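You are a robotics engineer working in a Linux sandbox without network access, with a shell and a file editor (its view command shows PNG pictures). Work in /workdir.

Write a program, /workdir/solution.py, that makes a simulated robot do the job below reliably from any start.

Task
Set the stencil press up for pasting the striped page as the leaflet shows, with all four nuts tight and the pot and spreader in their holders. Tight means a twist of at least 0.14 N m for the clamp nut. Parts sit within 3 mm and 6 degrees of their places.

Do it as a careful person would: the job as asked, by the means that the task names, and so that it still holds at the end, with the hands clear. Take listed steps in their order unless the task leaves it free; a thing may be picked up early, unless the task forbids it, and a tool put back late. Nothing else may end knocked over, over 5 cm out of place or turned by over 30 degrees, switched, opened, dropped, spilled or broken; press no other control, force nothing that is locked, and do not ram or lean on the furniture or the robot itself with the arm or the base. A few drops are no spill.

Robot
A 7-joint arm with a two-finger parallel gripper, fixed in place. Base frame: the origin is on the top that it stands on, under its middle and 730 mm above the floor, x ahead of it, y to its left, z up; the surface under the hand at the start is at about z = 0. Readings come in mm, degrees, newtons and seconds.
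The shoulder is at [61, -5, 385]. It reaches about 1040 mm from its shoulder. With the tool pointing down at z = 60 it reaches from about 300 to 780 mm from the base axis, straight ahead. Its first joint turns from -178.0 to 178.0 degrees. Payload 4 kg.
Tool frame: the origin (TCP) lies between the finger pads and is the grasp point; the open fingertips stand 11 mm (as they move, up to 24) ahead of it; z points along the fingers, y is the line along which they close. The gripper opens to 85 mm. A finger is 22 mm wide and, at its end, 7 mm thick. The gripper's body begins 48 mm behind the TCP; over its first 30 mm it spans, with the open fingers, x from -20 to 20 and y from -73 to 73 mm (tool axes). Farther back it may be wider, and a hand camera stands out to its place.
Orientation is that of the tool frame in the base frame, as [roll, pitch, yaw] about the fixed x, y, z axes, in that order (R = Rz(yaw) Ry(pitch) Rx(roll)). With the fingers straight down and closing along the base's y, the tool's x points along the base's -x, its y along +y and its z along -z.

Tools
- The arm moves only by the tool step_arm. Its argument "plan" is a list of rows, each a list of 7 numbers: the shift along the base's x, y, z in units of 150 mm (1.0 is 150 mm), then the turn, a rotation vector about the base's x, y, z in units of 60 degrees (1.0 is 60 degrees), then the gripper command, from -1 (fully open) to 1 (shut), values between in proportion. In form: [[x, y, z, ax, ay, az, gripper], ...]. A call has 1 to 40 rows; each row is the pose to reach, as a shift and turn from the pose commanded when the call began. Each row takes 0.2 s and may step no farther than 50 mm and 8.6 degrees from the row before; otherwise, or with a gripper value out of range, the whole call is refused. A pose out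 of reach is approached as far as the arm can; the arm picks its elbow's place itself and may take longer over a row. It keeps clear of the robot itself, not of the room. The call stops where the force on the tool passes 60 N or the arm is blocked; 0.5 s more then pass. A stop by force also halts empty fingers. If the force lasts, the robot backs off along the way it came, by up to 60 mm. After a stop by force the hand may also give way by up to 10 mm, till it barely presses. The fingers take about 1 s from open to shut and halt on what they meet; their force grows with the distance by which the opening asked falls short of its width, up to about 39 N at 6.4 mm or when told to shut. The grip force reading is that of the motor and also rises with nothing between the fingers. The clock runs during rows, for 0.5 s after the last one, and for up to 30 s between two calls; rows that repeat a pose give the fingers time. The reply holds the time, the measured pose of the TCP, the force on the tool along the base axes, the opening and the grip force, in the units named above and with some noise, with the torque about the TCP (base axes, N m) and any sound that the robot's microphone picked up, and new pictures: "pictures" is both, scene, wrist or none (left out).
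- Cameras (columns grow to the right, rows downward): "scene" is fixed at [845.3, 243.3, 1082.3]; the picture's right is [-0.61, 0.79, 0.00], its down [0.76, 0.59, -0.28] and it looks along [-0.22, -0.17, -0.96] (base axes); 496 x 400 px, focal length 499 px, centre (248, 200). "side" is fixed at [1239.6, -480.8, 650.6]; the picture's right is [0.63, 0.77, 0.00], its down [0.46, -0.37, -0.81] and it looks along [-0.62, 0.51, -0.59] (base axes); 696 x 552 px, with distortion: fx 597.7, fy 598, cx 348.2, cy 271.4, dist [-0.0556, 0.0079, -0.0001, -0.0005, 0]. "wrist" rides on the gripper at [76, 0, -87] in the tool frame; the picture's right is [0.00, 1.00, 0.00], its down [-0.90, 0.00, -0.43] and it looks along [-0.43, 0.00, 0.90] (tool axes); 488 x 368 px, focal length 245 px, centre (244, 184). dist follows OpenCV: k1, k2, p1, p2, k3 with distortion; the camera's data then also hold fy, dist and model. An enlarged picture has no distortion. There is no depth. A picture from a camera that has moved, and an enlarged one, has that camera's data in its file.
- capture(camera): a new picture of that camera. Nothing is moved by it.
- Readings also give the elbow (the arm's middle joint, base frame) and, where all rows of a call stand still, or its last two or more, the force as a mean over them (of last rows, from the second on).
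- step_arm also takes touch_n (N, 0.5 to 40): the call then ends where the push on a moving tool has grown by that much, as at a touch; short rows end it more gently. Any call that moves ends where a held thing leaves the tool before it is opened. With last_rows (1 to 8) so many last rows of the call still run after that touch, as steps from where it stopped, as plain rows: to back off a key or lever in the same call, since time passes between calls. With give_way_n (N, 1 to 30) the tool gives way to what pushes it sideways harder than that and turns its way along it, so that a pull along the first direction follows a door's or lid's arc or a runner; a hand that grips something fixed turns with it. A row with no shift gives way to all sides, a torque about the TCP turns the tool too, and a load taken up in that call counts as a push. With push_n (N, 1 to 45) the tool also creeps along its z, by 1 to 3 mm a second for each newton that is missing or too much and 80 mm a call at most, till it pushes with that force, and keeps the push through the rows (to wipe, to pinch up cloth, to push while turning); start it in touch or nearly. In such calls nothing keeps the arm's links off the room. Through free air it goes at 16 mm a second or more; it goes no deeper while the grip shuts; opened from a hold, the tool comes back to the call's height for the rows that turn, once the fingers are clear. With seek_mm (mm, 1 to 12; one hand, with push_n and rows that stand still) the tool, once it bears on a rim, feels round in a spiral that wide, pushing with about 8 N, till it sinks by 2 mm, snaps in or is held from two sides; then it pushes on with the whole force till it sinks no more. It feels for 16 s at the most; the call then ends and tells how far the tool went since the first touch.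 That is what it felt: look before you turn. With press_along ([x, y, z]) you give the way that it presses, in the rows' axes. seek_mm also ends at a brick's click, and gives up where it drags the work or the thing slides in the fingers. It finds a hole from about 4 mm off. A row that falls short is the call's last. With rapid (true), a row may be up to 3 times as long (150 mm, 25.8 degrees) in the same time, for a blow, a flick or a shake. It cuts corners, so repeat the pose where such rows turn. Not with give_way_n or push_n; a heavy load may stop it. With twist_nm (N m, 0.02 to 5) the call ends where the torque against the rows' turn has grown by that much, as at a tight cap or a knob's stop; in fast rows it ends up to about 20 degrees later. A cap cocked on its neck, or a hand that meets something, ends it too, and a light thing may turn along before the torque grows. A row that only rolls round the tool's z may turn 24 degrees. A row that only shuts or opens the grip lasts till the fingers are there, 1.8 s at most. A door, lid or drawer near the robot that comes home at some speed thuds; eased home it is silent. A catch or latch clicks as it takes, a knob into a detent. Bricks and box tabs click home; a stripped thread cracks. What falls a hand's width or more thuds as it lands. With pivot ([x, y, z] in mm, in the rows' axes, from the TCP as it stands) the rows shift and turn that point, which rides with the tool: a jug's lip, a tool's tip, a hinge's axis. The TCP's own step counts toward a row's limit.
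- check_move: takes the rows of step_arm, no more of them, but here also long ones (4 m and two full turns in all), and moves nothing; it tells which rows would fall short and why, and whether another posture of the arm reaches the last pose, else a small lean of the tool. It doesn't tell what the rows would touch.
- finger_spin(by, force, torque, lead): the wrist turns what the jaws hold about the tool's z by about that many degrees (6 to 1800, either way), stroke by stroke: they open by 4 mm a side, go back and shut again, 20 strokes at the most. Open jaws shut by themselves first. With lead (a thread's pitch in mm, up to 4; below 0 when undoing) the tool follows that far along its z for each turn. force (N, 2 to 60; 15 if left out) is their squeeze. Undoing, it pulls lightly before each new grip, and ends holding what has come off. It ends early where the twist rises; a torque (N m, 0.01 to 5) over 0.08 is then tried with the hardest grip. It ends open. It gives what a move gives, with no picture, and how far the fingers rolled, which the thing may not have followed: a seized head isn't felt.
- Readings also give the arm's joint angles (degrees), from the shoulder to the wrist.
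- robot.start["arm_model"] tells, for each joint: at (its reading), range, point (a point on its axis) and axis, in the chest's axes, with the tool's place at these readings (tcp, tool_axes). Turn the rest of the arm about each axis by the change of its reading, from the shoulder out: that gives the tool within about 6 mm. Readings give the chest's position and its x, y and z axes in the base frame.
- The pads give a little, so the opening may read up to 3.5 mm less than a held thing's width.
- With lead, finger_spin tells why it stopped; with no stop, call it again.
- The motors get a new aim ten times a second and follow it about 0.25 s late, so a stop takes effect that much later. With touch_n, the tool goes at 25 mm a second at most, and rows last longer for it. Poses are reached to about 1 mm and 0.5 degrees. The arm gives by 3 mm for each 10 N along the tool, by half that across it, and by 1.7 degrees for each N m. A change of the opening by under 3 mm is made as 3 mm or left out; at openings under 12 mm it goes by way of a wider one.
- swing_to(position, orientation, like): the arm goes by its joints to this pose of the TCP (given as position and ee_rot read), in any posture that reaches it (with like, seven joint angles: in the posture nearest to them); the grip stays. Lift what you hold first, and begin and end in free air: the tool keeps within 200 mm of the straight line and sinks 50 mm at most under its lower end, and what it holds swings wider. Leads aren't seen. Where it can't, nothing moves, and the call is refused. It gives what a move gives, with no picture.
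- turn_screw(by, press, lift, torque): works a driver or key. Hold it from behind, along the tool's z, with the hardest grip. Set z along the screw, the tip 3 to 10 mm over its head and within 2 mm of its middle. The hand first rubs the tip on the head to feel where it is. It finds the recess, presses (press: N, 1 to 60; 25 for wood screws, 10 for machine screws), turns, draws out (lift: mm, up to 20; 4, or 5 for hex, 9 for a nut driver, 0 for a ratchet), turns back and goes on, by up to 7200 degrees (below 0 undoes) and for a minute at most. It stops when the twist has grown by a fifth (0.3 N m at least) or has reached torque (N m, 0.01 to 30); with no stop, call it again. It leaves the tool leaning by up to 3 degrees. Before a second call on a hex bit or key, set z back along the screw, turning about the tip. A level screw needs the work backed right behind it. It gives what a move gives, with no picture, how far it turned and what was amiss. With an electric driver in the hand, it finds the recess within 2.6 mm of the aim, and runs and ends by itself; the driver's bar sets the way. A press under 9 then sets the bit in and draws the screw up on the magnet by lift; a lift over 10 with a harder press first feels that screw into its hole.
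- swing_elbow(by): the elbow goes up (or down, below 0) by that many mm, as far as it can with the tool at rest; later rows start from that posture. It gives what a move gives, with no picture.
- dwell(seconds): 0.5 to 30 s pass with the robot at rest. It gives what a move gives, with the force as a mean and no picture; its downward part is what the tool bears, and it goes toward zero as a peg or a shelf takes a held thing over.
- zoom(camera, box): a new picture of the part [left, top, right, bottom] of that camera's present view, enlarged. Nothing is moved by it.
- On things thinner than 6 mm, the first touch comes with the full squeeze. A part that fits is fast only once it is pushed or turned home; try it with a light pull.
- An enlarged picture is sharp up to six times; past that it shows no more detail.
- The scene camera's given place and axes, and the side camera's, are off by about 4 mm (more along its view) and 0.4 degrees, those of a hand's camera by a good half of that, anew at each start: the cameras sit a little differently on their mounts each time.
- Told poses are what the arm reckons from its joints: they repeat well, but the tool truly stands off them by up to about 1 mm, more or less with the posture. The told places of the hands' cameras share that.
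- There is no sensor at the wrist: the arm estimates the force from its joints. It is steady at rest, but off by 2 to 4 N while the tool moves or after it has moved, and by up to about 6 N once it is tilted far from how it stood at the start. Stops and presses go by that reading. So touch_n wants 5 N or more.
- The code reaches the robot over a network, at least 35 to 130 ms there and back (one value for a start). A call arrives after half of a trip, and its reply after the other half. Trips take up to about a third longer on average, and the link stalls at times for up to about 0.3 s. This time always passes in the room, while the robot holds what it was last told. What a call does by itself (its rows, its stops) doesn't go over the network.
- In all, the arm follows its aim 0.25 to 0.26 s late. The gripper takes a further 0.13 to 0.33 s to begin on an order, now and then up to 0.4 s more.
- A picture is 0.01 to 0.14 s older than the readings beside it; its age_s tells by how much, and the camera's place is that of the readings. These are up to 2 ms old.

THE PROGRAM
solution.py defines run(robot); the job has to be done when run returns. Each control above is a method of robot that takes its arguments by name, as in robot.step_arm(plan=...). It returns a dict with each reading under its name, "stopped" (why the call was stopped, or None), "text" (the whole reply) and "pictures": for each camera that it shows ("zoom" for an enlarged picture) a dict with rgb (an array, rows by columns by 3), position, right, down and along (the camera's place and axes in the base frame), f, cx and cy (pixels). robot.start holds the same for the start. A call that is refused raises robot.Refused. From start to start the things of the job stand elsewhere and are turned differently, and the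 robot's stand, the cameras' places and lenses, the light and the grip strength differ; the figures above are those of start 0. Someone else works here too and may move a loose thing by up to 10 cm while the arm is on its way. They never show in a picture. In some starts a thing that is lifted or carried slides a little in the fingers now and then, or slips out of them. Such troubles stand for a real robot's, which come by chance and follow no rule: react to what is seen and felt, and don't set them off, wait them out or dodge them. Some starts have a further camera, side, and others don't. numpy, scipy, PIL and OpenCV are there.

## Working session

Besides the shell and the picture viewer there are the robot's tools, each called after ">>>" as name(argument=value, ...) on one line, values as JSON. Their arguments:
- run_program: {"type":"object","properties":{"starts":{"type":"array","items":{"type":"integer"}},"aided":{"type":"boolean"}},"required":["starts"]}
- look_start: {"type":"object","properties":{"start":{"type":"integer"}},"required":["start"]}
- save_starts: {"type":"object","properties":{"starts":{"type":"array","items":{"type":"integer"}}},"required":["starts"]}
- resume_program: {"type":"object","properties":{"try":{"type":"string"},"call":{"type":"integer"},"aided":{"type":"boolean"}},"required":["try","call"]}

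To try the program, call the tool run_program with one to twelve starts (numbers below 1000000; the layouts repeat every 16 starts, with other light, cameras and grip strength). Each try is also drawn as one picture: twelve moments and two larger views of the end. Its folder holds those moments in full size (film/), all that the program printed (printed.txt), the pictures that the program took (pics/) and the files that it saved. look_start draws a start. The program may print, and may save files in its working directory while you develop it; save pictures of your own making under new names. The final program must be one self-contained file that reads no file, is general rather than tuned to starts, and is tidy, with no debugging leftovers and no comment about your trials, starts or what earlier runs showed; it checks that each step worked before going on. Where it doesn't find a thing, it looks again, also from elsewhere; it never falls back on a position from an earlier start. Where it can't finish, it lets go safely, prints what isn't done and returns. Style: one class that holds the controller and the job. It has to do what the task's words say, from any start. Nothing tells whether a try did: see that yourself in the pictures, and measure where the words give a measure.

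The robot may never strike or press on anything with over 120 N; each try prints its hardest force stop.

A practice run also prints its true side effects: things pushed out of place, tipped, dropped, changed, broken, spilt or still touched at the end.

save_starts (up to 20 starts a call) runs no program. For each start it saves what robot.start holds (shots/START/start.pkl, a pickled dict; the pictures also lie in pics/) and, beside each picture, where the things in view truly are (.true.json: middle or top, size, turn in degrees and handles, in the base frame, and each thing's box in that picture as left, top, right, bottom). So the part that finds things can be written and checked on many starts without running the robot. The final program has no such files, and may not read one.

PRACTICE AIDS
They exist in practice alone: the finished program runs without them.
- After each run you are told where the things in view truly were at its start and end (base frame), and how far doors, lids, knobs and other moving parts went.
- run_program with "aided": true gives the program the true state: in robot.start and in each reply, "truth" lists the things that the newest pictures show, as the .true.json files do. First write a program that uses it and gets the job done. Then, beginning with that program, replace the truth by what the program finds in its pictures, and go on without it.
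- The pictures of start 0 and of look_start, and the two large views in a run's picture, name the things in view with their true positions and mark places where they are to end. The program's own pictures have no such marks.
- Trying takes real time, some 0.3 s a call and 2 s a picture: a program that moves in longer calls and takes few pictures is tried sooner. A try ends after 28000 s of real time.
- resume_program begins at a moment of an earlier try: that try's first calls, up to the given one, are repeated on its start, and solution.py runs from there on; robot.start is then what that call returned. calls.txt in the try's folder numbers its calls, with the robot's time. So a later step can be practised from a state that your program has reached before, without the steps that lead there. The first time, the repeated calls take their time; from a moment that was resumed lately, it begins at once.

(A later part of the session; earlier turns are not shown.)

View /workdir/tmp/v.png

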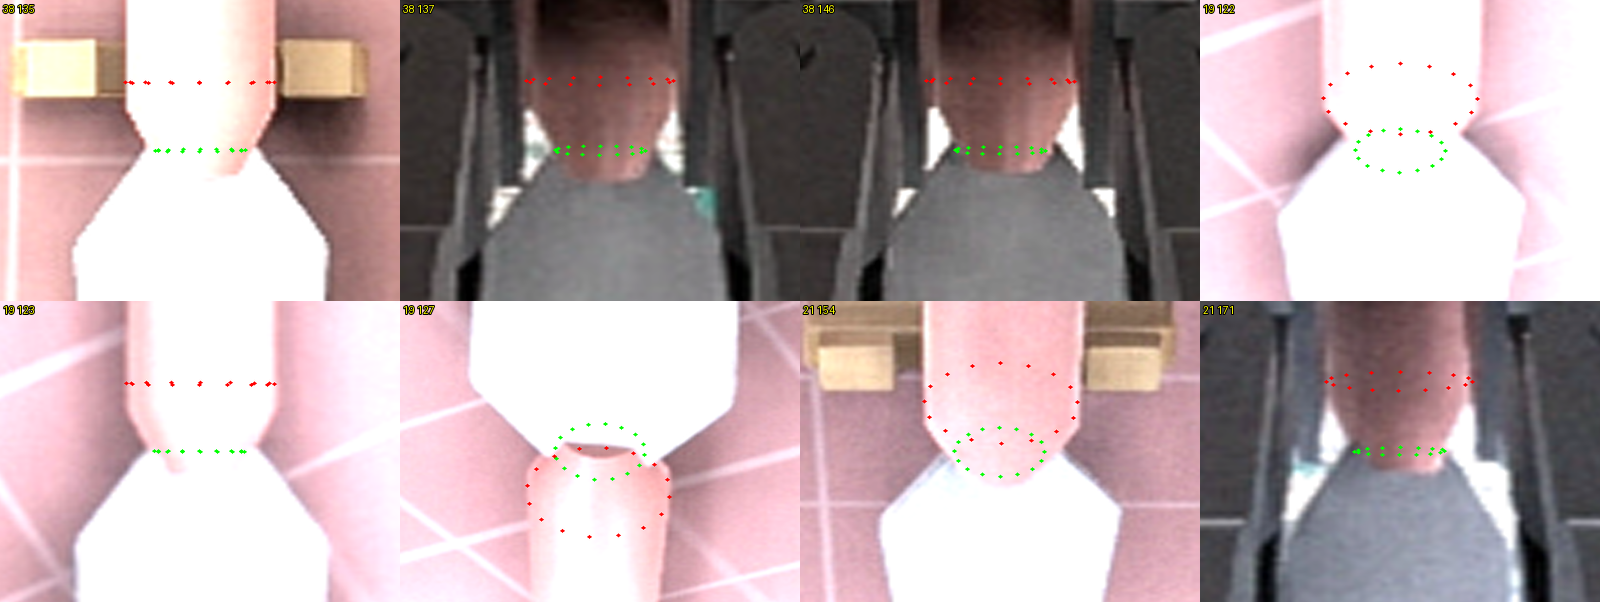

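```bash
cd /workdir && ls -la . src dev && cat build.sh && wc -l src/* press.py
```

```text
.:
total 148
drwxr-xr-x 11 agent agent  4096 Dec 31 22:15 .
drwxr-xr-x 22 root  root   4096 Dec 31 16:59 ..
drwxr-xr-x  2 agent agent  4096 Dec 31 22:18 __pycache__
-rwxr-xr-x  1 agent agent   129 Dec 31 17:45 build.sh
drwxr-xr-x  3 agent agent  4096 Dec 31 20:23 dev
drwxr-xr-x  2 agent agent  4096 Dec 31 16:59 pics
-rw-r--r--  1 agent agent 93419 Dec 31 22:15 press.py
drwxr-xr-x 37 agent agent  4096 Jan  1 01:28 runs
drwxr-xr-x 18 agent agent  4096 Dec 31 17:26 shots
-rw-r--r--  1 agent agent  1320 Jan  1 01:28 solution.py
drwxr-xr-x  2 agent agent  4096 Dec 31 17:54 src
drwxr-xr-x  2 agent agent  4096 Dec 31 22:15 src_ctx4
drwxr-xr-x  3 agent agent  4096 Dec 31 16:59 start0
drwxr-xr-x  2 agent agent  4096 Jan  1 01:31 tmp

dev:
total 52
drwxr-xr-x  3 agent agent 4096 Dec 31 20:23 .
drwxr-xr-x 11 agent agent 4096 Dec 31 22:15 ..
drwxr-xr-x  2 agent agent 4096 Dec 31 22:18 __pycache__
-rw-r--r--  1 agent agent 2905 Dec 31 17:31 base.py
-rwxr-xr-x  1 agent agent  471 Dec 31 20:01 brief.sh
-rw-r--r--  1 agent agent  370 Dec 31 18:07 ed.py
-rw-r--r--  1 agent agent 1424 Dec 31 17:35 geo.py
-rw-r--r--  1 agent agent 7250 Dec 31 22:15 harness.py
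-rw-r--r--  1 agent agent 1177 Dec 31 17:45 off.py
-rw-r--r--  1 agent agent  904 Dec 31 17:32 show.py
-rw-r--r--  1 agent agent 1648 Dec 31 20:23 sim.py
-rw-r--r--  1 agent agent  512 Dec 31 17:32 truth.py

src:
total 120
drwxr-xr-x  2 agent agent  4096 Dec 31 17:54 .
drwxr-xr-x 11 agent agent  4096 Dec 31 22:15 ..
-rw-r--r--  1 agent agent 14879 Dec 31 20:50 10_head.py
-rw-r--r--  1 agent agent  4788 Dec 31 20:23 15_looks.py
-rw-r--r--  1 agent agent  5318 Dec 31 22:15 17_grips.py
-rw-r--r--  1 agent agent 13929 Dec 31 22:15 20_arm.py
-rw-r--r--  1 agent agent 12589 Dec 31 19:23 30_vision.py
-rw-r--r--  1 agent agent 17186 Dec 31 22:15 40_find.py
-rw-r--r--  1 agent agent  6363 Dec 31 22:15 50_plan.py
-rw-r--r--  1 agent agent 18367 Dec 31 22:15 60_job.py
#!/bin/sh
cat /workdir/src/[0-9]*.py > /workdir/press.py && python3 -c "import sys; sys.path.insert(0,'/workdir'); import press"
   355 src/10_head.py
    99 src/15_looks.py
   100 src/17_grips.py
   275 src/20_arm.py
   230 src/30_vision.py
   305 src/40_find.py
   110 src/50_plan.py
   384 src/60_job.py
  1858 press.py
  3716 total
```

```bash
cd /workdir && cat src/10_head* src/15_looks* src/17_grips* src/20_arm*
```

```text
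"""Sets the stencil press up as its leaflet shows.

Every part is found by fitting a model of its edges to pictures of the hand camera, which is
first calibrated on the press. Grasps are planned against a model of the room, and each part is
measured again in the hand and at its place. Lengths are mm, angles degrees, poses 4 x 4.
The press frame lies on the table under the middle of the press, with y towards the leaflet.
"""
from functools import lru_cache
from itertools import product
from types import SimpleNamespace as Record

import cv2
import numpy as np
from scipy.spatial.transform import Rotation

X, Y, Z = np.eye(3)
LEAST_SCORE, SURE = 0.55, 0.72
SWELL = 0.15
TWISTS = (0.2, 0.17, 0.15)


# ---------------------------------------------------------------- poses

def shift(*offset):
    pose = np.eye(4)
    pose[:3, 3] = np.ravel(offset)
    return pose


def turn(axis, angle=1.0):
    pose = np.eye(4)
    pose[:3, :3] = cv2.Rodrigues(np.radians(angle) * np.asarray(axis, float))[0]
    return pose


def inverse(pose):
    return np.linalg.inv(pose)


def carry(pose, points):
    return np.asarray(points, float) @ pose[:3, :3].T + pose[:3, 3]


def unit(vectors):
    return vectors / np.maximum(np.linalg.norm(vectors, axis=-1, keepdims=True), 1e-9)


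def angle_between(a, b):
    return np.degrees(np.arctan2(np.linalg.norm(np.cross(a, b)), np.dot(a, b)))


def difference(start, end):
    """The shift and the rotation vector that lead from one pose to another."""
    spin = Rotation.from_matrix(end[:3, :3] @ start[:3, :3].T).as_rotvec(degrees=True)
    return end[:3, 3] - start[:3, 3], spin


def moved(pose, offset, spin=(0, 0, 0)):
    """The pose shifted, and turned about its own origin, along the base's axes."""
    result = turn(spin) @ pose
    result[:3, 3] = pose[:3, 3] + offset
    return result


def aimed(pose, column, direction):
    """The pose after the least turn that lays one of its axes along a direction."""
    axis = pose[:3, column]
    return moved(pose, 0, unit(np.cross(axis, direction)) * angle_between(axis, direction))


def distance(a, b):
    """How far apart the origins of two poses are."""
    return np.linalg.norm(a[:3, 3] - b[:3, 3])


# ---------------------------------------------------------------- solids

def box(x0, x1, y0, y1, z0, z1):
    return [(x0 + x1) / 2, (y0 + y1) / 2, (z0 + z1) / 2,
            abs(x1 - x0) / 2, abs(y1 - y0) / 2, abs(z1 - z0) / 2, 0]


def cylinder(x, y, radius, z0, z1):
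    return [x, y, (z0 + z1) / 2, radius, radius, abs(z1 - z0) / 2, 1]


def posed(solids, pose):
    """Rows of [middle, half sizes, round or not, axes] in the frame that the pose is given in."""
    solids = np.array(solids, float)
    axes = np.tile(pose[:3, :3].ravel(), (len(solids), 1))
    return np.hstack([carry(pose, solids[:, :3]), solids[:, 3:7], axes])


def within(solids, points):
    """The points in the frame of each solid."""
    return (points[None] - solids[:, None, :3]) @ solids[:, 7:].reshape(-1, 3, 3)


def gaps(solids, points):
    """The signed distance of each point (columns) from each solid (rows)."""
    local = within(solids, points)
    beyond = np.abs(local) - solids[:, None, 3:6]
    rounds = solids[:, 6] > 0
    beyond[rounds, :, 0] = np.linalg.norm(local[rounds, :, :2], axis=2) - solids[rounds, 3:4]
    beyond[rounds, :, 1] = -1e3
    return np.linalg.norm(np.maximum(beyond, 0), axis=2) + np.minimum(beyond.max(2), 0)


def clearance(solids, points, limit=60.0):
    """The least distance between points and solids, up to a limit."""
    middle = points.mean(0)
    radius = np.linalg.norm(points - middle, axis=1).max()
    near = gaps(solids, middle[None])[:, 0] < radius + limit
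    return min(gaps(solids[near], points).min(), limit) if near.any() else limit


def hidden(solids, eye, points):
    """Which points have a solid between themselves and the eye."""
    start = within(solids, eye[None])
    ray = within(solids, points) - start
    ray[np.abs(ray) < 1e-9] = 1e-9
    half = solids[:, None, 3:6]
    first, last = (-np.sign(ray) * half - start) / ray, (np.sign(ray) * half - start) / ray
    enter, leave = first.max(2), last.min(2)
    rounds = solids[:, 6] > 0
    flat_start, flat_ray = start[rounds, :, :2], ray[rounds, :, :2]
    a, b = (flat_ray ** 2).sum(2), (flat_start * flat_ray).sum(2)
    root = b * b - a * ((flat_start ** 2).sum(2) - solids[rounds, 3:4] ** 2)
    width = np.sqrt(np.maximum(root, 0))
    enter[rounds] = np.maximum(enter[rounds], (-b - width) / a)
    leave[rounds] = np.minimum(leave[rounds], (-b + width) / a)
    return ((enter < leave) & (enter < 1) & (enter > 0)).any(0)


def surface(solids, spacing):
    """Points all over the surfaces of solids."""
    points = []
    for *middle, hx, hy, hz, is_round in solids:
        counts = [int(np.ceil(2 * half / spacing)) + 1 for half in (hx, hy, hz)]
        cube = np.array(list(product(*(np.linspace(-1, 1, count) for count in counts))))
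        cube = cube[np.abs(cube).max(1) == 1]
        if is_round:
            cube[:, :2] = unit(cube[:, :2]) * np.abs(cube[:, :2]).max(1, keepdims=True)
        points.append(cube * [hx, hy, hz] + middle)
    return np.vstack(points)


# ---------------------------------------------------------------- edges
# An edge sample is a row of: point, tangent, the normals of its two faces, the way outward,
# the change of colour to expect on that way (weights of red, green and blue), and its sort.

PRINTED, SHARP, OUTLINE = range(3)
ANY = (0, 0, 0)
DARK = (1 / 3, 1 / 3, 1 / 3)
LIGHT = (-1 / 3, -1 / 3, -1 / 3)
RED = (-0.7, 0.7, 0)
TEAL = (1, -0.7, -0.3)
YELLOW = (-0.15, -0.75, 0.9)
NOT_PINK = (0.8, -0.8, 0)


def circle(x, y, radius, count=32):
    angles = np.arange(count) * 2 * np.pi / count
    normals = np.stack([np.cos(angles), np.sin(angles), 0 * angles], 1)
    return [x, y, 0] + radius * normals, normals


def polygon(corners, spacing, margin=2.0):
    """Points and outward normals along a polygon that runs anticlockwise."""
    corners = np.array([[x, y, 0.0] for x, y in corners])
    points, normals = [], []
    for start, end in zip(corners, np.roll(corners, -1, 0)):
        length, along = np.linalg.norm(end - start), unit(end - start)
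        for run in np.linspace(margin, length - margin, max(5, int(length / spacing))):
            points.append(start + run * along)
            normals.append(np.cross(along, Z))
    return np.array(points), np.array(normals)


def rectangle(x0, x1, y0, y1, spacing, margin=2.0):
    return polygon([(x0, y0), (x1, y0), (x1, y1), (x0, y1)], spacing, margin)


def samples(points, tangents, face_a, face_b, outward, colour, sort):
    columns = np.broadcast_arrays(points, tangents, face_a, face_b, outward, np.array(colour))
    return np.hstack([*columns, np.full((len(points), 1), sort)])


def mark(line, z, colour, side=1):
    """A line on a flat face, such as the rim of a hole."""
    points, normals = line
    return samples(points + z * Z, np.cross(Z, normals), side * Z, side * Z, normals, colour,
                   PRINTED)


def rim(line, z, side, colour, sort=SHARP):
    """The top (side 1) or bottom (side -1) edge of an upright wall."""
    points, normals = line
    return samples(points + z * Z, np.cross(Z, normals), side * Z, normals, normals + side * Z,
                   colour, sort)


def wall(x, y, radius, heights, colour):
    """The two lines along which a round wall is seen in outline."""
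    points, normals = circle(x, y, radius, 36)
    before, after = carry(turn(Z, -5), normals), carry(turn(Z, 5), normals)
    return np.vstack([samples(points + z * Z, Z, before, after, normals, colour, OUTLINE)
                      for z in heights])


def relaid(edges, pose):
    edges = edges.copy()
    edges[:, :15] = (edges[:, :15].reshape(-1, 5, 3) @ pose[:3, :3].T).reshape(-1, 15)
    edges[:, :3] += pose[:3, 3]
    return edges


def shape(solids, edges, spacing=4.0):
    skin = surface(solids, spacing)
    return Record(solids=solids, edges=np.vstack(edges), skin=skin,
                  radius=np.linalg.norm(skin, axis=1).max())


# ---------------------------------------------------------------- the kit

STUDS = [(-111, 24), (41, 24), (-111, -60), (41, -60)]
PIN_HOLES = [(-77, 78), (7, 78)]
WELL, SOCKET = (97, 40), (97, -55)
BOARD_TOP, RECESS_FLOOR, PRESS_TOP, SOCKET_TOP, STUD_TOP = 8, 19, 22, 38, 47
WELL_FLOOR, SOCKET_FLOOR = 11, 11.5
LEAFLET_FACE = turn(X, 60) @ shift(0, 0, 3)
LEAFLET_PICTURES = [[(56, 16), (146, 16), (146, 86), (56, 86)],
                    [(-159, 39), (-63, 19), (-40, 72), (-133, 93)]]
BLADE = [(-4, 29), (4, 29), (9.9, 38), (7.8, 64), (-7.8, 64), (-9.9, 38)]
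BOTH_SIDES = (1, -1)

SHAPES = {
    "press": shape(
        [box(-133, 133, -102, 102, BOARD_TOP, RECESS_FLOOR),
         box(-133, -93, -102, 102, 15, PRESS_TOP), box(23, 133, -102, 102, 15, PRESS_TOP),
         box(-93, 23, -102, -89, 15, PRESS_TOP), box(-93, 23, 91, 102, 15, PRESS_TOP),
         cylinder(*SOCKET, 12, PRESS_TOP, SOCKET_TOP),
         *(cylinder(*stud, 3, PRESS_TOP, STUD_TOP - 1) for stud in STUDS)],
        [rim(rectangle(-133, 133, -102, 102, 5), PRESS_TOP, 1, NOT_PINK),
         mark(rectangle(-93, 23, -89, 91, 6), PRESS_TOP, DARK),
         mark(circle(*WELL, 27.6), PRESS_TOP, ANY),
         rim(circle(*SOCKET, 12), SOCKET_TOP, 1, TEAL),
         wall(*SOCKET, 12, range(25, 37, 2), TEAL),
         mark(circle(*SOCKET, 6.7, 20), SOCKET_TOP, DARK),
         *(mark(circle(*hole, 3.43, 16), RECESS_FLOOR, DARK) for hole in PIN_HOLES),
         *(mark(circle(*stud, 2.02, 12), STUD_TOP, ANY) for stud in STUDS),
         *(wall(*stud, 3, np.arange(38, 44.1, 1.5), ANY) for stud in STUDS)], 30),
    "leaflet": shape(
        [box(-212, 212, 0, 306, -12, 0)],
        [relaid(mark(polygon(corners, 5), 0, DARK), LEAFLET_FACE) for corners in LEAFLET_PICTURES]
        + [relaid(mark(circle(133, 63, 8.5), 0, DARK), LEAFLET_FACE)], 100),
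    "page": shape(
        [box(-57, 57, -89, 89, 0, 2.8), box(-15, 15, 70, 84, 2.8, 15)],
        [mark(rectangle(-52.6, 52.6, -85.2, 63, 4), 3, LIGHT),
         rim(rectangle(-56.7, 56.7, -88.7, 88.7, 6), 2.6, 1, ANY, OUTLINE),
         rim(rectangle(-56.7, 56.7, -88.7, 88.7, 6), 0.2, -1, ANY, OUTLINE),
         *(mark(circle(x, 77, 3.7, 24), 2.8, ANY) for x in (-42, 42))], 9),
    "stencil": shape(
        [box(-88, 88, -62, 62, 0, 3), box(-15, 15, -62, -50, 3, 15)],
        [rim(rectangle(-87.8, 87.8, -61.8, 61.8, 4, 5), 2.8, 1, TEAL, OUTLINE),
         rim(rectangle(-87.8, 87.8, -61.8, 61.8, 4, 5), 0.2, -1, TEAL, OUTLINE),
         rim(rectangle(-14.7, 14.7, -61.7, -50.3, 2), 14.7, 1, ANY, OUTLINE),
         mark(rectangle(-50, 50, -50, 50, 6), 3, ANY),
         *(mark(circle(x, y, 3.9, 20), 3, ANY) for x in (-76, 76) for y in (-42, 42))], 9),
    "bar": shape(
        [box(-10, 10, -60, 60, -6, 6)],
        [*(rim(rectangle(-10, 10, -60, 60, 3, 3), 6 * side, side, YELLOW) for side in BOTH_SIDES),
         *(mark(circle(0, y, 3.9, 20), 6 * side, DARK, side)
           for y in (-42, 42) for side in BOTH_SIDES)]),
    "nut": shape(
        [cylinder(0, 0, 11, -3, 6), cylinder(0, 0, 7, -6, -3)],
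        [rim(circle(0, 0, 10.85, 48), 6, 1, YELLOW),
         rim(circle(0, 0, 10.85, 48), -3, -1, YELLOW),
         rim(circle(0, 0, 7, 14), -6, -1, ANY),
         *(mark(circle(0, 0, 3.3, 24), 6 * side, ANY, side) for side in BOTH_SIDES),
         wall(0, 0, 10.95, np.linspace(-2, 5, 7), YELLOW)], 3),
    "pin": shape(
        [cylinder(0, 0, 7, -6, 6), cylinder(0, 0, 3, -15, -6)],
        [rim(circle(0, 0, 6.65), 5.65, 1, RED, OUTLINE),
         rim(circle(0, 0, 6.8), -5.8, -1, RED, OUTLINE),
         wall(0, 0, 6.92, np.linspace(-5, 4, 8), RED),
         wall(0, 0, 3, np.linspace(-13.5, -7, 8), ANY),
         rim(circle(0, 0, 2.8, 20), -14.6, -1, ANY, OUTLINE),
         mark(circle(0, 0, 2.0, 12), -15, ANY, -1)], 2.5),
    "pot": shape(
        [cylinder(0, 0, 26, -22, 22)],
        [rim(circle(0, 0, 25.7, 64), 21.7, 1, DARK, OUTLINE),
         rim(circle(0, 0, 26, 64), 12, -1, DARK),
         wall(0, 0, 26, np.linspace(13, 20, 5), DARK),
         wall(0, 0, 26, np.linspace(-19, 10, 12), ANY),
         rim(circle(0, 0, 25.5, 48), -21.5, -1, ANY, OUTLINE)], 7),
    "spreader": shape(
        [cylinder(0, 0, 6, -39.5, 27), box(-8, 8, -0.8, 0.8, 37, 63.5)],
        [wall(0, 0, 6, np.linspace(-37, 22, 30), ANY),
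         rim(circle(0, 0, 4.6, 24), -39.5, -1, ANY, OUTLINE),
         *(relaid(rim(polygon(BLADE, 1.5), 0.9 * side, side, ANY, OUTLINE), turn(X, 90))[5:]
           for side in BOTH_SIDES)]),
}

# What is fixed round the press: table, board, corner blocks, pin rack, spreader rest, walls.
WALLS = [box(610, 700, -2000, 700, -700, 2000), box(-2000, 700, 620, 700, -700, 2000)]
FIXTURES = [box(-2000, 610, -2000, 620, -50, 0), box(-400, 400, -140, 180, 0, BOARD_TOP),
            *(box(104 * x, 141 * x, 73 * y, 110 * y, BOARD_TOP, 17)
              for x, y in product(BOTH_SIDES, BOTH_SIDES)),
            box(-70, 10, 138, 162, BOARD_TOP, 19),
            *(box(x - 3, x + 3, -8, 20, BOARD_TOP, 15) for x in (210, 259)),
            box(210, 259, 3, 9, BOARD_TOP, 15),
            *(box(x - 3, x + 3, y - 3, y + 3, 15, 20) for x in (210, 259) for y in (-4.5, 16.5)),
            *WALLS]
ANY_PART = box(-450, 400, -190, 200, 0, 40)
SAFE_HEIGHT = 64
BACK = 15
STAND = [box(-90, 130, -135, 295, 55, 102), cylinder(0, 0, 115, 0, 60),
         cylinder(60, 0, 52, 100, 440), cylinder(-10, 200, 60, 100, 1500)]


# ---------------------------------------------------------------- the hand

CAMERA_PLACE = np.array([75.7, 0, -87.3])
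CAMERA = shift(CAMERA_PLACE) @ turn(Y, -25.5) @ turn(Z, 90)
WRIST = [box(-20, 20, -68, 68, -90, -48), cylinder(0, 0, 39, -140, -78),
         box(-60, -35, -19, 19, -128, -76)]
BEHIND_CAMERA = [box(35, 98, -16, 16, -120, -76), box(40, 88, -46, 46, -175, -128),
                 cylinder(0, 0, 47, -355, -140)]


def fingertip(opening):
    """How far the fingertips stand ahead of the TCP."""
    return np.interp(opening, [0, 22, 40, 52, 60, 72, 85], [24.2, 24, 22.6, 20.7, 19.1, 15.8, 11.1])


def fingers(opening):
    """The solids of the two finger ends, and those of their links."""
    inner, tip = opening / 2, fingertip(opening)
    ends, links = [], []
    for side in BOTH_SIDES:
        ends += [box(-11, 11, side * inner, side * (inner + 7.5), tip - 38, tip),
                 box(-8, 8, side * inner, side * (inner + 13), tip - 38, tip - 7)]
        links += [box(-19, 19, side * inner, side * (inner + 28), tip - 56, tip - 36),
                  box(-20, 20, 0, side * min(76, inner + 52), -92, tip - 54)]
    return ends, links


@lru_cache(maxsize=None)
def hand_skin(opening):
    """Points on the finger ends, and points on the rest of the hand."""
    ends, links = fingers(opening)
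    return surface(ends, 3.8), surface(links + WRIST + BEHIND_CAMERA, 19)




# ---------------------------------------------------------------- colours

def ramp(value, low, high):
    return np.clip((value - low) / (high - low), 0, 1)
< truncated lines 362-540 >
...cant hold."""
    rows = []
    for family, (faces, lean) in enumerate((faces, lean) for faces in HOLDS[kind]
                                           for lean in faces.leans):
        contact = np.array(list(product(np.linspace(-1, 1, 5), [0], np.linspace(-0.95, 0.95, 11))))
        contact = carry(turn(Y, -lean), contact * [faces.patch[0], 0, faces.patch[1]])
        for aside, depth in faces.offsets:
            inside = (np.abs(contact[:, 0] + aside) <= 10.5) * (depth - contact[:, 2])
            if np.mean(inside > 0) >= 0.3:
                covered = np.mean(0.5 * (inside > 0) + 0.5 * ramp(inside, 0, 3.5))
                tool = faces.frame @ turn(Y, lean) @ shift(-aside, 0, depth - fingertip(faces.width))
                cost = faces.cost + 5 * (1 - covered) ** 2 + 0.03 * abs(aside) + 0.01 * depth
                rows.append((tool, cost, faces.width, faces.opening, family))
    return Record(**dict(zip(("tool", "cost", "width", "opening", "family"),
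                             map(np.array, zip(*rows)))))
class PressSetter:
    """The controller of the arm and the job."""

    def __init__(self, robot):
        self.robot = robot
        model = robot.start["arm_model"]
        points = np.array(model["point"])
        self.shoulder = np.array([*points[0, :2], robot.start["chest position"][2]])
        self.upper_arm = np.linalg.norm(points[3] - points[1])
        self.forearm = np.linalg.norm(points[5] - points[3])
        self.hand_length = np.linalg.norm(model["tcp"] - points[5])
        told = self.camera_pose(robot.start["pictures"]["wrist"]) @ inverse(CAMERA)
        self.bias = np.array(robot.start["position"]) - told[:3, 3]
        self.note(robot.start)
        self.commanded = self.tool.copy()
        self.grip_command = -1.0
        self.mount = np.eye(4)
        self.white = np.ones(3)
        self.press = None
        self.leaflet = None
        self.parts = []
        self.held = None
        self.shunned = []
        self.steps = job_steps()

    # ------------------------------------------------------------ kinematics

    def posture(self, poses):
        """Azimuth, shoulder, elbow, wrist swing (two) and wrist twist for one pose or many."""
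        x, y, z = (poses[..., :3, 3] - self.hand_length * poses[..., :3, 2] - self.shoulder).T
        a, b = self.upper_arm, self.forearm
        elbow = np.arccos(np.clip((x * x + y * y + z * z - a * a - b * b) / (2 * a * b), -1, 1))
        pitch = np.arctan2(np.hypot(x, y), z) - np.arctan2(b * np.sin(elbow), a + b * np.cos(elbow))
        azimuth = np.arctan2(y, x)
        forearm = Rotation.from_euler("ZY", np.stack([azimuth, pitch + elbow], -1)).as_matrix()
        wrist = np.swapaxes(forearm, -1, -2) @ poses[..., :3, :3]
        swing = unit(np.stack([-wrist[..., 1, 2], wrist[..., 0, 2]], -1))
        swing *= np.arccos(np.clip(wrist[..., 2, 2:], -1, 1))
        twist = np.arctan2(wrist[..., 1, 0] - wrist[..., 0, 1], -wrist[..., 0, 0] - wrist[..., 1, 1])
        return np.degrees(np.stack([azimuth, pitch, elbow, *swing.T, twist], -1))

    def pose_of(self, posture):
        azimuth, pitch, elbow, swing_x, swing_y, twist = posture
        return (shift(self.shoulder) @ turn(Z, azimuth) @ turn(Y, pitch)
                @ shift(0, 0, self.upper_arm) @ turn(Y, elbow) @ shift(0, 0, self.forearm)
                @ turn([swing_x, swing_y, 0]) @ turn(Z, 180 - twist)
                @ shift(0, 0, self.hand_length))

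    @staticmethod
    def wrist_angles(posture, side):
        """The wrist's three joints when the middle one is bent to one side or the other, and how
        near that brings the two others to their limits."""
        swing_x, swing_y, twist = posture[..., 3:].T
        roll = np.degrees(np.arctan2(side * swing_x, side * swing_y))
        return Record(angles=[roll, side * np.hypot(swing_x, swing_y), twist - roll],
                      wound=np.maximum(1.3 * np.abs(roll), np.abs(twist - roll)))

    def joint_angles(self, posture):
        wrist = min((self.wrist_angles(posture, side) for side in BOTH_SIDES),
                    key=lambda one: one.wound)
        return [float(angle) for angle in (*posture[:2], 0, posture[2], *wrist.angles)]

    def strain(self, poses):
        """A cost that grows towards the limits of the joints, and is endless beyond them."""
        postures = self.posture(poses)
        azimuth, _, elbow, swing_x, swing_y, twist = postures.T
        bend = np.hypot(swing_x, swing_y)
        wound = np.minimum(*(self.wrist_angles(postures, side).wound for side in BOTH_SIDES))
        within_limits = ((20 < elbow) & (elbow < 141) & (np.abs(azimuth) < 110) & (bend < 108)
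                         & (np.abs(twist) < 160) & (wound < 165))
        cost = (3 * ramp(-elbow, -45, -20) ** 2 + 2 * ramp(elbow, 125, 141) ** 2
                + ramp(bend, 90, 108) ** 2 + (twist / 160) ** 4 + 0.2 * (twist / 160) ** 2
                + 0.5 * ramp(-bend, -20, 0) + (swing_x / 60) ** 2)
        return np.where(within_limits, cost, np.inf)

    def present_posture(self):
        posture, angles = self.posture(self.tool), self.reading["joint angles"]
        posture[5] += 360 * round((angles[4] + angles[6] - posture[5]) / 360)
        return posture

    def wrist_follows(self, target):
        """Whether the wrist gets to a target without passing through its stretched position."""
        roll, bend, _ = self.reading["joint angles"][4:]
        posture = self.posture(target)
        wrist = self.wrist_angles(posture, np.copysign(1, bend))
        if abs(wrist.angles[1]) < 15:
            return abs(roll) < 90
        return (abs(wrist.angles[0] - roll) < 110
                and wrist.wound < max(150, self.wrist_angles(posture, -np.copysign(1, bend)).wound))

    def cramped(self):
        return (np.abs(self.reading["joint angles"][4:]) > [150, 115, 172]).any()

    # ------------------------------------------------------------ the room

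    def solids(self, without=None):
        """Everything that is known to stand in the room, but for one part or fixed thing."""
        found = [posed(STAND, np.eye(4))]
        if without != "press":
            found.append(posed(FIXTURES + SHAPES["press"].solids, self.press))
        if self.leaflet is not None and without != "leaflet":
            found.append(posed(SHAPES["leaflet"].solids, self.leaflet @ LEAFLET_FACE))
        found += [posed(SHAPES[part.kind].solids, part.pose) for part in self.parts
                  if part is not without and part is not self.held]
        return np.vstack(found)

    def hand_fits(self, pose, opening, solids, finger_gap, body_gap):
        ends, body = hand_skin(round(opening))
        return (clearance(solids, carry(pose, ends), finger_gap) >= finger_gap
                and clearance(solids, carry(pose, body), body_gap) >= body_gap)

    def links(self, posture):
        """Points along the upper arm and the forearm; the elbow is the tenth."""
        upper = shift(self.shoulder) @ turn(Z, posture[0]) @ turn(Y, posture[1])
        lower = upper @ shift(0, 0, self.upper_arm) @ turn(Y, posture[2])
        line = np.linspace(0.1, 1, 10)[:, None] * Z
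        return np.vstack([carry(upper, line * self.upper_arm), carry(lower, line * self.forearm)])

    def wall_gap(self, posture):
        return gaps(posed(WALLS, self.press), self.links(posture)[9:]).min()

    def arm_fits(self, posture):
        """Whether the two long links keep clear of the leaflet and the walls."""
        leaflet = posed(SHAPES["leaflet"].solids, self.leaflet @ LEAFLET_FACE)
        return gaps(leaflet, self.links(posture)).min() > 68 and self.wall_gap(posture) > 125

    # ------------------------------------------------------------ moving

    def note(self, reply):
        self.reading = reply
        self.tool = shift(np.array(reply["position"]) - self.bias)
        self.tool[:3, :3] = Rotation.from_euler("xyz", reply["ee_rot"], degrees=True).as_matrix()
        self.opening = reply["opening"]

    def at(self, pose, how_far, angle):
        offset, spin = difference(self.tool, pose)
        return np.linalg.norm(offset) < how_far and np.linalg.norm(spin) < angle

    def follow(self, poses, **options):
        """Runs through the poses; tells why the arm stopped early, or None."""
        for first in range(0, len(poses), 40):
            chunk = poses[first:first + 40]
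            steps = [difference(self.commanded, pose) for pose in chunk]
            plan = [[*(offset / 150).tolist(), *(spin / 60).tolist(), float(self.grip_command)]
                    for offset, spin in steps]
            self.note(self.robot.step_arm(plan=plan, **options))
            if self.reading["stopped"] or not self.at(chunk[-1], 6, 4):
                self.commanded = self.tool.copy()
                return self.reading["stopped"] or "fell short"
            self.commanded = chunk[-1].copy()
        return None

    @staticmethod
    def between(start, end, step):
        offset, spin = difference(start, end)
        count = max(1, int(np.ceil(max(np.linalg.norm(offset) / step, np.linalg.norm(spin) / 8))))
        return [moved(start, offset * k / count, spin * k / count) for k in range(1, count + 1)]

    def glide(self, target, step=15.0, **options):
        """Goes along a straight line, by so many mm a row."""
        return self.follow(self.between(self.commanded, target, step), **options)

    def set_opening(self, opening):
        self.grip_command = np.clip(1 - 2 * opening / 85, -1, 1)
        self.follow([self.commanded])

    def route(self, target):
        """Poses through free air to the target, arching as high as need be; None if none do."""
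        start, end = self.present_posture(), self.posture(target)
        solids = np.vstack([self.solids(), posed([ANY_PART], self.press)])
        load = None if self.held is None else carry(self.held.in_hand, SHAPES[self.held.kind].skin)
        count = int(max(np.abs(end - start).max() / 7, distance(self.tool, target) / 25, 2)) + 1

        def room(pose):
            ends, body = hand_skin(round(self.opening))
            points = [ends[::4], body] + ([] if load is None else [load])
            return min(clearance(solids, carry(pose, cloud), 25) for cloud in points)

        ends_room = np.array([room(self.tool), room(target)])
        for arch in (0, 4, 8, 13, 20, 28, 38):
            shares = np.linspace(0, 1, count + arch // 2 + 1)[1:-1]
            poses = []
            for share in shares:
                posture = start + share * (end - start)
                posture[1] -= arch * np.sqrt(np.sin(np.pi * share))
                pose = self.pose_of(posture)
                gone = np.array([distance(pose, self.tool), distance(pose, target)])
                needed = min(22, *(ends_room - 2 + 0.15 * gone))
                if not self.arm_fits(posture) or room(pose) < needed:
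                    break
                poses.append(pose)
            else:
                return poses + [target]
        return None

    def take_route(self, target):
        """Follows a route to the target, if there is one."""
        corners = self.route(target)
        if corners is None:
            return False
        rows = self.rows_along([self.commanded] + corners)
        near_wall = min(self.wall_gap(self.posture(row)) for row in rows) < 240
        stride = 4 if near_wall else 40
        for first in range(0, len(rows), stride):
            self.lift_elbow()
            if self.follow(rows[first:first + stride]):
                break
        self.lift_elbow()
        if self.at(target, 12, 6) and not self.at(target, 2.5, 1.5):
            self.commanded = self.tool.copy()
            self.glide(target, 6)
        return True

    def travel(self, target):
        """Goes through free air to the target; tells whether the tool got there."""
        for attempt in range(3):
            if attempt > 0 or not self.wrist_follows(target):
                if self.route(target) is None:
                    return False
                self.unwind(target)
            if not self.take_route(target) or (self.held is not None and self.opening < 3):
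                return False
            if self.at(target, 3.5, 2.5) and (attempt > 0 or not self.cramped()):
                return True
        return False

    def lift_elbow(self):
        """The elbow drifts to the side of where the plans expect it; brings it back in time."""
        posture = self.posture(self.tool)
        drift = np.linalg.norm(self.links(posture)[9] - self.reading["elbow"])
        if drift > min(110, self.wall_gap(posture) - 105):
            self.note(self.robot.swing_elbow(by=150))
            print("  elbow", drift, self.wall_gap(posture), np.linalg.norm(self.links(posture)[9] - self.reading["elbow"]), self.reading["stopped"], difference(self.commanded, self.tool), self.reading["joint angles"])  # DEV

    @staticmethod
    def rows_along(corners):
        """Rows at an even pace along a chain of poses, slower at both ends."""
        steps = [difference(a, b) for a, b in zip(corners, corners[1:])]
        lengths = [max(np.linalg.norm(offset) / 42, np.linalg.norm(spin) / 8, 1e-6)
                   for offset, spin in steps]
        ends = np.concatenate([[0], np.cumsum(lengths)])
        paces = np.array([0.5] + [1.0] * int(np.ceil(ends[-1] - 0.9)) + [0.4])
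        rows = []
        for run in np.cumsum(paces) * ends[-1] / paces.sum():
            index = min(np.searchsorted(ends, run) - 1, len(steps) - 1)
            share = (run - ends[index]) / lengths[index]
            rows.append(moved(corners[index], steps[index][0] * share, steps[index][1] * share))
        return rows

    def swing(self, target):
        """Goes by the joints into the plain, elbow-up posture at the target."""
        orientation = Rotation.from_matrix(target[:3, :3]).as_euler("xyz", degrees=True)
        try:
            self.note(self.robot.swing_to(
                position=(target[:3, 3] + self.bias).tolist(), orientation=orientation.tolist(),
                like=self.joint_angles(self.posture(target))))
        except self.robot.Refused:
            return False
        self.commanded = self.tool.copy() if self.reading["stopped"] else target.copy()
        return not self.reading["stopped"]

    def aloft(self, posture):
        """The pose high over the press that has the wrist as it is in a posture."""
        x, y, _ = self.press[:3, 3] - self.shoulder
        high = np.array([np.degrees(np.arctan2(y, x)), 60, 90, *np.clip(posture[3:], -160, 160)])
        while min(self.pose_of(high)[2, 3], self.links(high)[-1, 2]) < 400:
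            high[1] -= 2
        return self.pose_of(high)

    def unwind(self, target):
        """Rises well clear of everything, and there sets the wrist as it is to be at a target."""
        self.take_route(self.aloft(self.present_posture()))
        if self.tool[2, 3] > 330:
            self.swing(self.aloft(self.posture(target)))
```

```bash
cd /workdir && cat src/15_looks* src/17_grips*
```

```text
# ---------------------------------------------------------------- colours

def ramp(value, low, high):
    return np.clip((value - low) / (high - low), 0, 1)


def tints(colours, spacing):
    """How much each point of a white-balanced plan view is of each of the kit's colours."""
    red, green, blue = np.log(colours + 4).transpose(2, 0, 1)
    warm, cold, light = red - green, blue - green, (red + green + blue) / 3
    around = cv2.medianBlur(np.uint8(np.clip(light * 40, 0, 255)), int(30 / spacing) * 2 + 1) / 40
    brass = ramp(-cold, 0.42, 0.65) * ramp(warm, -0.15, 0)
    return {"pink": ramp(warm + 0.6 * cold, 0.06, 0.24),
            "red": ramp(warm + 0.5 * cold, 0.55, 0.8),
            "reddish": ramp(warm, 0.12, 0.25),
            "brass": brass,
            "wood": ramp(-cold, 0.1, 0.22) * ramp(warm, -0.05, 0.05) * (1 - 0.7 * brass),
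            "teal": ramp(-warm, 0.35, 0.6),
            "mint": ramp(-warm, 0.03, 0.12),
            "black": ramp(np.median(light) - light, 0.55, 0.95),
            "bright": ramp(np.abs(light - around), 0.04, 0.14)}


def plan_grid(x0, x1, y0, y1, spacing, height=0.0):
    xs, ys = np.meshgrid(np.arange(x0, x1 + 0.1, spacing), np.arange(y0, y1 + 0.1, spacing))
    return np.dstack([xs, ys, np.full_like(xs, height, float)])


def looks(height, spacing, yaws, least, *patches):
    """How a thing looks from above: patches of (tint, weight, area, area left out)."""
    return Record(height=height, spacing=spacing, yaws=yaws, least=least, patches=patches)


def patch(x0, x1, y0, y1):
    return box(x0, x1, y0, y1, -99, 99)


def disc(radius):
    return cylinder(0, 0, radius, -99, 99)


def spot(tint, inner, outer):
    return (tint, 1, disc(inner), None), (tint, -0.7, disc(outer + 8), disc(outer))


BOARD_PATCH, PRESS_PATCH = patch(-400, 400, -140, 180), patch(-133, 133, -102, 102)
LOOKS = {
    "press": looks(14, 8, range(0, 360, 3), 0.1,
                   ("pink", 1, BOARD_PATCH, PRESS_PATCH), ("pink", -0.5, PRESS_PATCH, None),
                   ("pink", -0.6, patch(-440, 440, -180, 220), BOARD_PATCH)),
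    "page": looks(11, 3, range(0, 360, 4), 0.45,
                  ("brass", 0.7, patch(-48, 48, -38, -5), None),
                  ("brass", -0.5, patch(-60, 60, -55, 12), patch(-52, 52, -42, -1)),
                  ("mint", 0.3, patch(-48, 48, -75, -42), None)),
    "stencil": looks(11, 3, range(0, 180, 4), 0.35,
                     ("teal", 1, patch(-88, 88, -62, 62), patch(-50, 50, -50, 50)),
                     ("teal", -0.5, patch(-100, 100, -74, 74), patch(-88, 88, -62, 62))),
    "bar": looks(16, 2, range(0, 180, 5), 0.35,
                 ("wood", 1, patch(-9, 9, -58, 58), None),
                 ("wood", -0.4, patch(-22, 22, -72, 72), patch(-13, 13, -62, 62))),
    "nut": looks(14, 2, [0], 0.25, *spot("brass", 11, 17)),
    "pin": looks(20, 1.5, [0], 0.25, *spot("red", 7, 12)),
    "pot": looks(48, 3, [0], 0.25, *spot("black", 24, 34)),
    "spreader": looks(18, 1.5, range(0, 360, 6), 0.35,
                      ("bright", 0.5, patch(-38, 26, -4, 4), None),
                      ("bright", 0.5, patch(38, 62, -7, 7), None),
                      ("bright", -0.4, patch(-50, 74, -18, 18), patch(-42, 66, -9, 9)),
                      ("pink", 0.3, patch(-38, 26, -4, 4), None),
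                      ("pink", -0.3, patch(38, 62, -7, 7), None)),
}

# Points on a part, a tint, how much it counts and whether it should show there.
TELLTALES = {"spreader": (carry(turn(X, 90), plan_grid(-4, 4, 40, 58, 2)).reshape(-1, 3), "pink", 1, 0),
             "pin": (surface([cylinder(0, 0, 5.7, -5.3, 5.3)], 1.5), "reddish", 4, 1)}

# From where the table is looked over: the point aimed at, the distance and the slant.
STATIONS = [(230, 10, 400, 0, 0), (-250, 20, 400, 0, 0), (0, 30, 340, 0, -0.2),
            (-380, 60, 330, 0.3, -0.3), (-200, -90, 300, 0, -0.4), (-200, 170, 300, -0.3, -0.3),
            (200, 170, 300, 0.3, -0.3), (300, -60, 300, -0.3, -0.3), (0, -90, 300, 0, -0.5),
            (0, 150, 300, 0, 0)]


@lru_cache(maxsize=None)
def stamps(kind, yaw):
    """For each tint, the kernel that picks a thing out of a plan view."""
    look = LOOKS[kind]
    reach = max(np.hypot(abs(area[0]) + area[3], abs(area[1]) + area[4])
                for _, _, area, _ in look.patches)
    reach = np.ceil(reach / look.spacing) * look.spacing
    grid = plan_grid(-reach, reach, -reach, reach, look.spacing)
    kernels = {}
    for tint, weight, *areas in look.patches:
        solids = posed([area for area in areas if area], turn(Z, yaw))
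        inside = (gaps(solids, grid.reshape(-1, 3)) <= 0).reshape(-1, *grid.shape[:2])
        mask = inside[0] & ~inside[1:].any(0)
        kernels[tint] = kernels.get(tint, 0) + np.float32(weight * mask / mask.sum())
    return kernels


# ---------------------------------------------------------------- places and grips

def spins(count):
    return [turn(Z, 360 * k / count) for k in range(count)]


# The turns after which a part is as it was.
FLIP = turn(Y, 180)
SYMMETRIES = {"page": spins(1), "stencil": spins(1), "nut": spins(24), "pin": spins(24),
              "pot": spins(24), "spreader": spins(2),
              "bar": spins(2) + [spin @ FLIP for spin in spins(2)]}
ROUND = ("nut", "pin", "pot")


def lying(height):
    return [spin @ shift(0, 0, height) @ turn(Y, 90) for spin in spins(8)]


# The ways in which a part can lie on a level top, the usual one first.
RESTS = {"page": [np.eye(4)],
         "stencil": spins(2),
         "bar": [shift(0, 0, 6), shift(0, 0, 10) @ turn(Y, 90)],
         "nut": [shift(0, 0, 6), shift(0, 0, 6) @ FLIP, *lying(10.8)],
         "pin": [shift(0, 0, 15), shift(0, 0, 6) @ FLIP, *lying(7)],
         "pot": [shift(0, 0, 22), *(rest @ shift(0, 0, -17) for rest in lying(26))],
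         "spreader": [shift(0, 0, 5.5) @ turn(Y, 90) @ turn(Z, 90)]}

# The ways in which a part is put down for a new grip. A bar on edge is let go aslant, and a pin
# does not stand on its shank.
STAGES = {kind: [spin @ RESTS[kind][0] for spin in spins(12)] for kind in RESTS}
STAGES["bar"] += [spin @ shift(0, 0, 13) @ turn(Y, 40) for spin in spins(6)]
STAGES.update(nut=RESTS["nut"], pin=RESTS["pin"][1:], pot=RESTS["pot"][:1])
THREAD = 5.6


def job_step(kind, x, y, z, entry, play):
    """A part's place in the press frame, the length of what guides it there, and its play."""
    return Record(kind=kind, place=shift(x, y, z), entry=entry, play=play, part=None,
                  loose=False)


def job_steps():
    """The steps of the leaflet, in their order. A nut is placed on the top of its thread."""
    return [job_step("page", -35, 1, RECESS_FLOOR, 3, 1.2),
            *(job_step("pin", *hole, PRESS_TOP + 6, 9, 0.6) for hole in PIN_HOLES),
            job_step("stencil", -35, -18, PRESS_TOP, 25, 1.0),
            *(job_step("bar", x, -18, 31, 22, 1.0) for x in (-111, 41)),
            *(job_step("nut", *STUDS[k], 43 + THREAD, 4.4, 0.6) for k in (0, 3, 1, 2)),
            job_step("pot", *WELL, WELL_FLOOR + 22, PRESS_TOP - WELL_FLOOR, 1.7),
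            job_step("spreader", *SOCKET, SOCKET_FLOOR + 39.5, SOCKET_TOP - SOCKET_FLOOR, 2.0)]


def hold(middle, yaw, width, patch_size, cost=0.0, leans=range(-180, 180, 10), spare=14, tipped=0,
         asides=(0, -4, 4, -8, 8), depths=range(-3, 14)):
    """Two opposite faces of a part: where, how far apart, and the half sizes of their patch."""
    return Record(frame=shift(middle) @ turn(Z, yaw) @ turn(X, 180 - tipped), width=width,
                  cost=cost, patch=patch_size, leans=leans, opening=width + spare,
                  offsets=list(product(asides, depths)))


SLIGHT = range(-60, 61, 10)
ASLANT = [lean + quarter for lean in range(30, 61, 5) for quarter in (-180, -90, 0, 90)]
HOLDS = {
    "page": [*(hold((0, 77, 9), yaw, 14, (10, 6), 0, SLIGHT) for yaw in (0, 180)),
             *(hold((0, 77, 9), yaw, 30, (7, 6), 1, SLIGHT) for yaw in (90, 270))],
    "stencil": [*(hold((0, -56, 9), yaw, 12, (10, 6), 0, SLIGHT) for yaw in (0, 180)),
                *(hold((0, -56, 9), yaw, 30, (6, 6), 1, SLIGHT) for yaw in (90, 270))],
    "bar": [*(hold((0, y, 0), 90, 20, (10, 6), abs(y) / 25, SLIGHT) for y in (0, -25, 25)),
            hold((0, 0, 0), 90, 20, (10, 6), 1.5, SLIGHT, 5),
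            hold((0, 0, 0), 90, 12, (10, 10), 3, SLIGHT, 5, tipped=90)],
    "nut": [hold((0, 0, 1.5), 0, 22, (0, 4.5)), hold((0, 0, 1.5), 0, 22, (0, 4.5), 1.5, spare=6)],
    "pin": [hold((0, 0, 0), 0, 14, (0, 6), depths=range(-3, 9)),
            hold((0, 0, 0), 0, 14, (0, 6), 1.5, spare=6, depths=range(-3, 9)),
            hold((0, 0, 0), 0, 14, (0, 6), 0.1, ASLANT, asides=range(-6, 7), depths=(-1, 0, 1, 2))],
    "pot": [hold((0, 0, 5), 0, 52, (0, 11), spare=18)],
    "spreader": [hold((0, 0, 2), 90 + roll, 12, (0, 10), abs(roll) / 40 + 2 * (side > 0),
                      range(35 * side, 146 * side, 5 * side), 22)
                 for roll in (0, -30, 30) for side in BOTH_SIDES],
}


@lru_cache(maxsize=None)
def grips(kind):
    """The ways to hold a part: the tool's pose in its frame, and a cost for a scant hold."""
    rows = []
    for family, (faces, lean) in enumerate((faces, lean) for faces in HOLDS[kind]
                                           for lean in faces.leans):
        contact = np.array(list(product(np.linspace(-1, 1, 5), [0], np.linspace(-0.95, 0.95, 11))))
        contact = carry(turn(Y, -lean), contact * [faces.patch[0], 0, faces.patch[1]])
        for aside, depth in faces.offsets:
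            inside = (np.abs(contact[:, 0] + aside) <= 10.5) * (depth - contact[:, 2])
            if np.mean(inside > 0) >= 0.3:
                covered = np.mean(0.5 * (inside > 0) + 0.5 * ramp(inside, 0, 3.5))
                tool = faces.frame @ turn(Y, lean) @ shift(-aside, 0, depth - fingertip(faces.width))
                cost = faces.cost + 5 * (1 - covered) ** 2 + 0.03 * abs(aside) + 0.01 * depth
                rows.append((tool, cost, faces.width, faces.opening, family))
    return Record(**dict(zip(("tool", "cost", "width", "opening", "family"),
                             map(np.array, zip(*rows)))))
```

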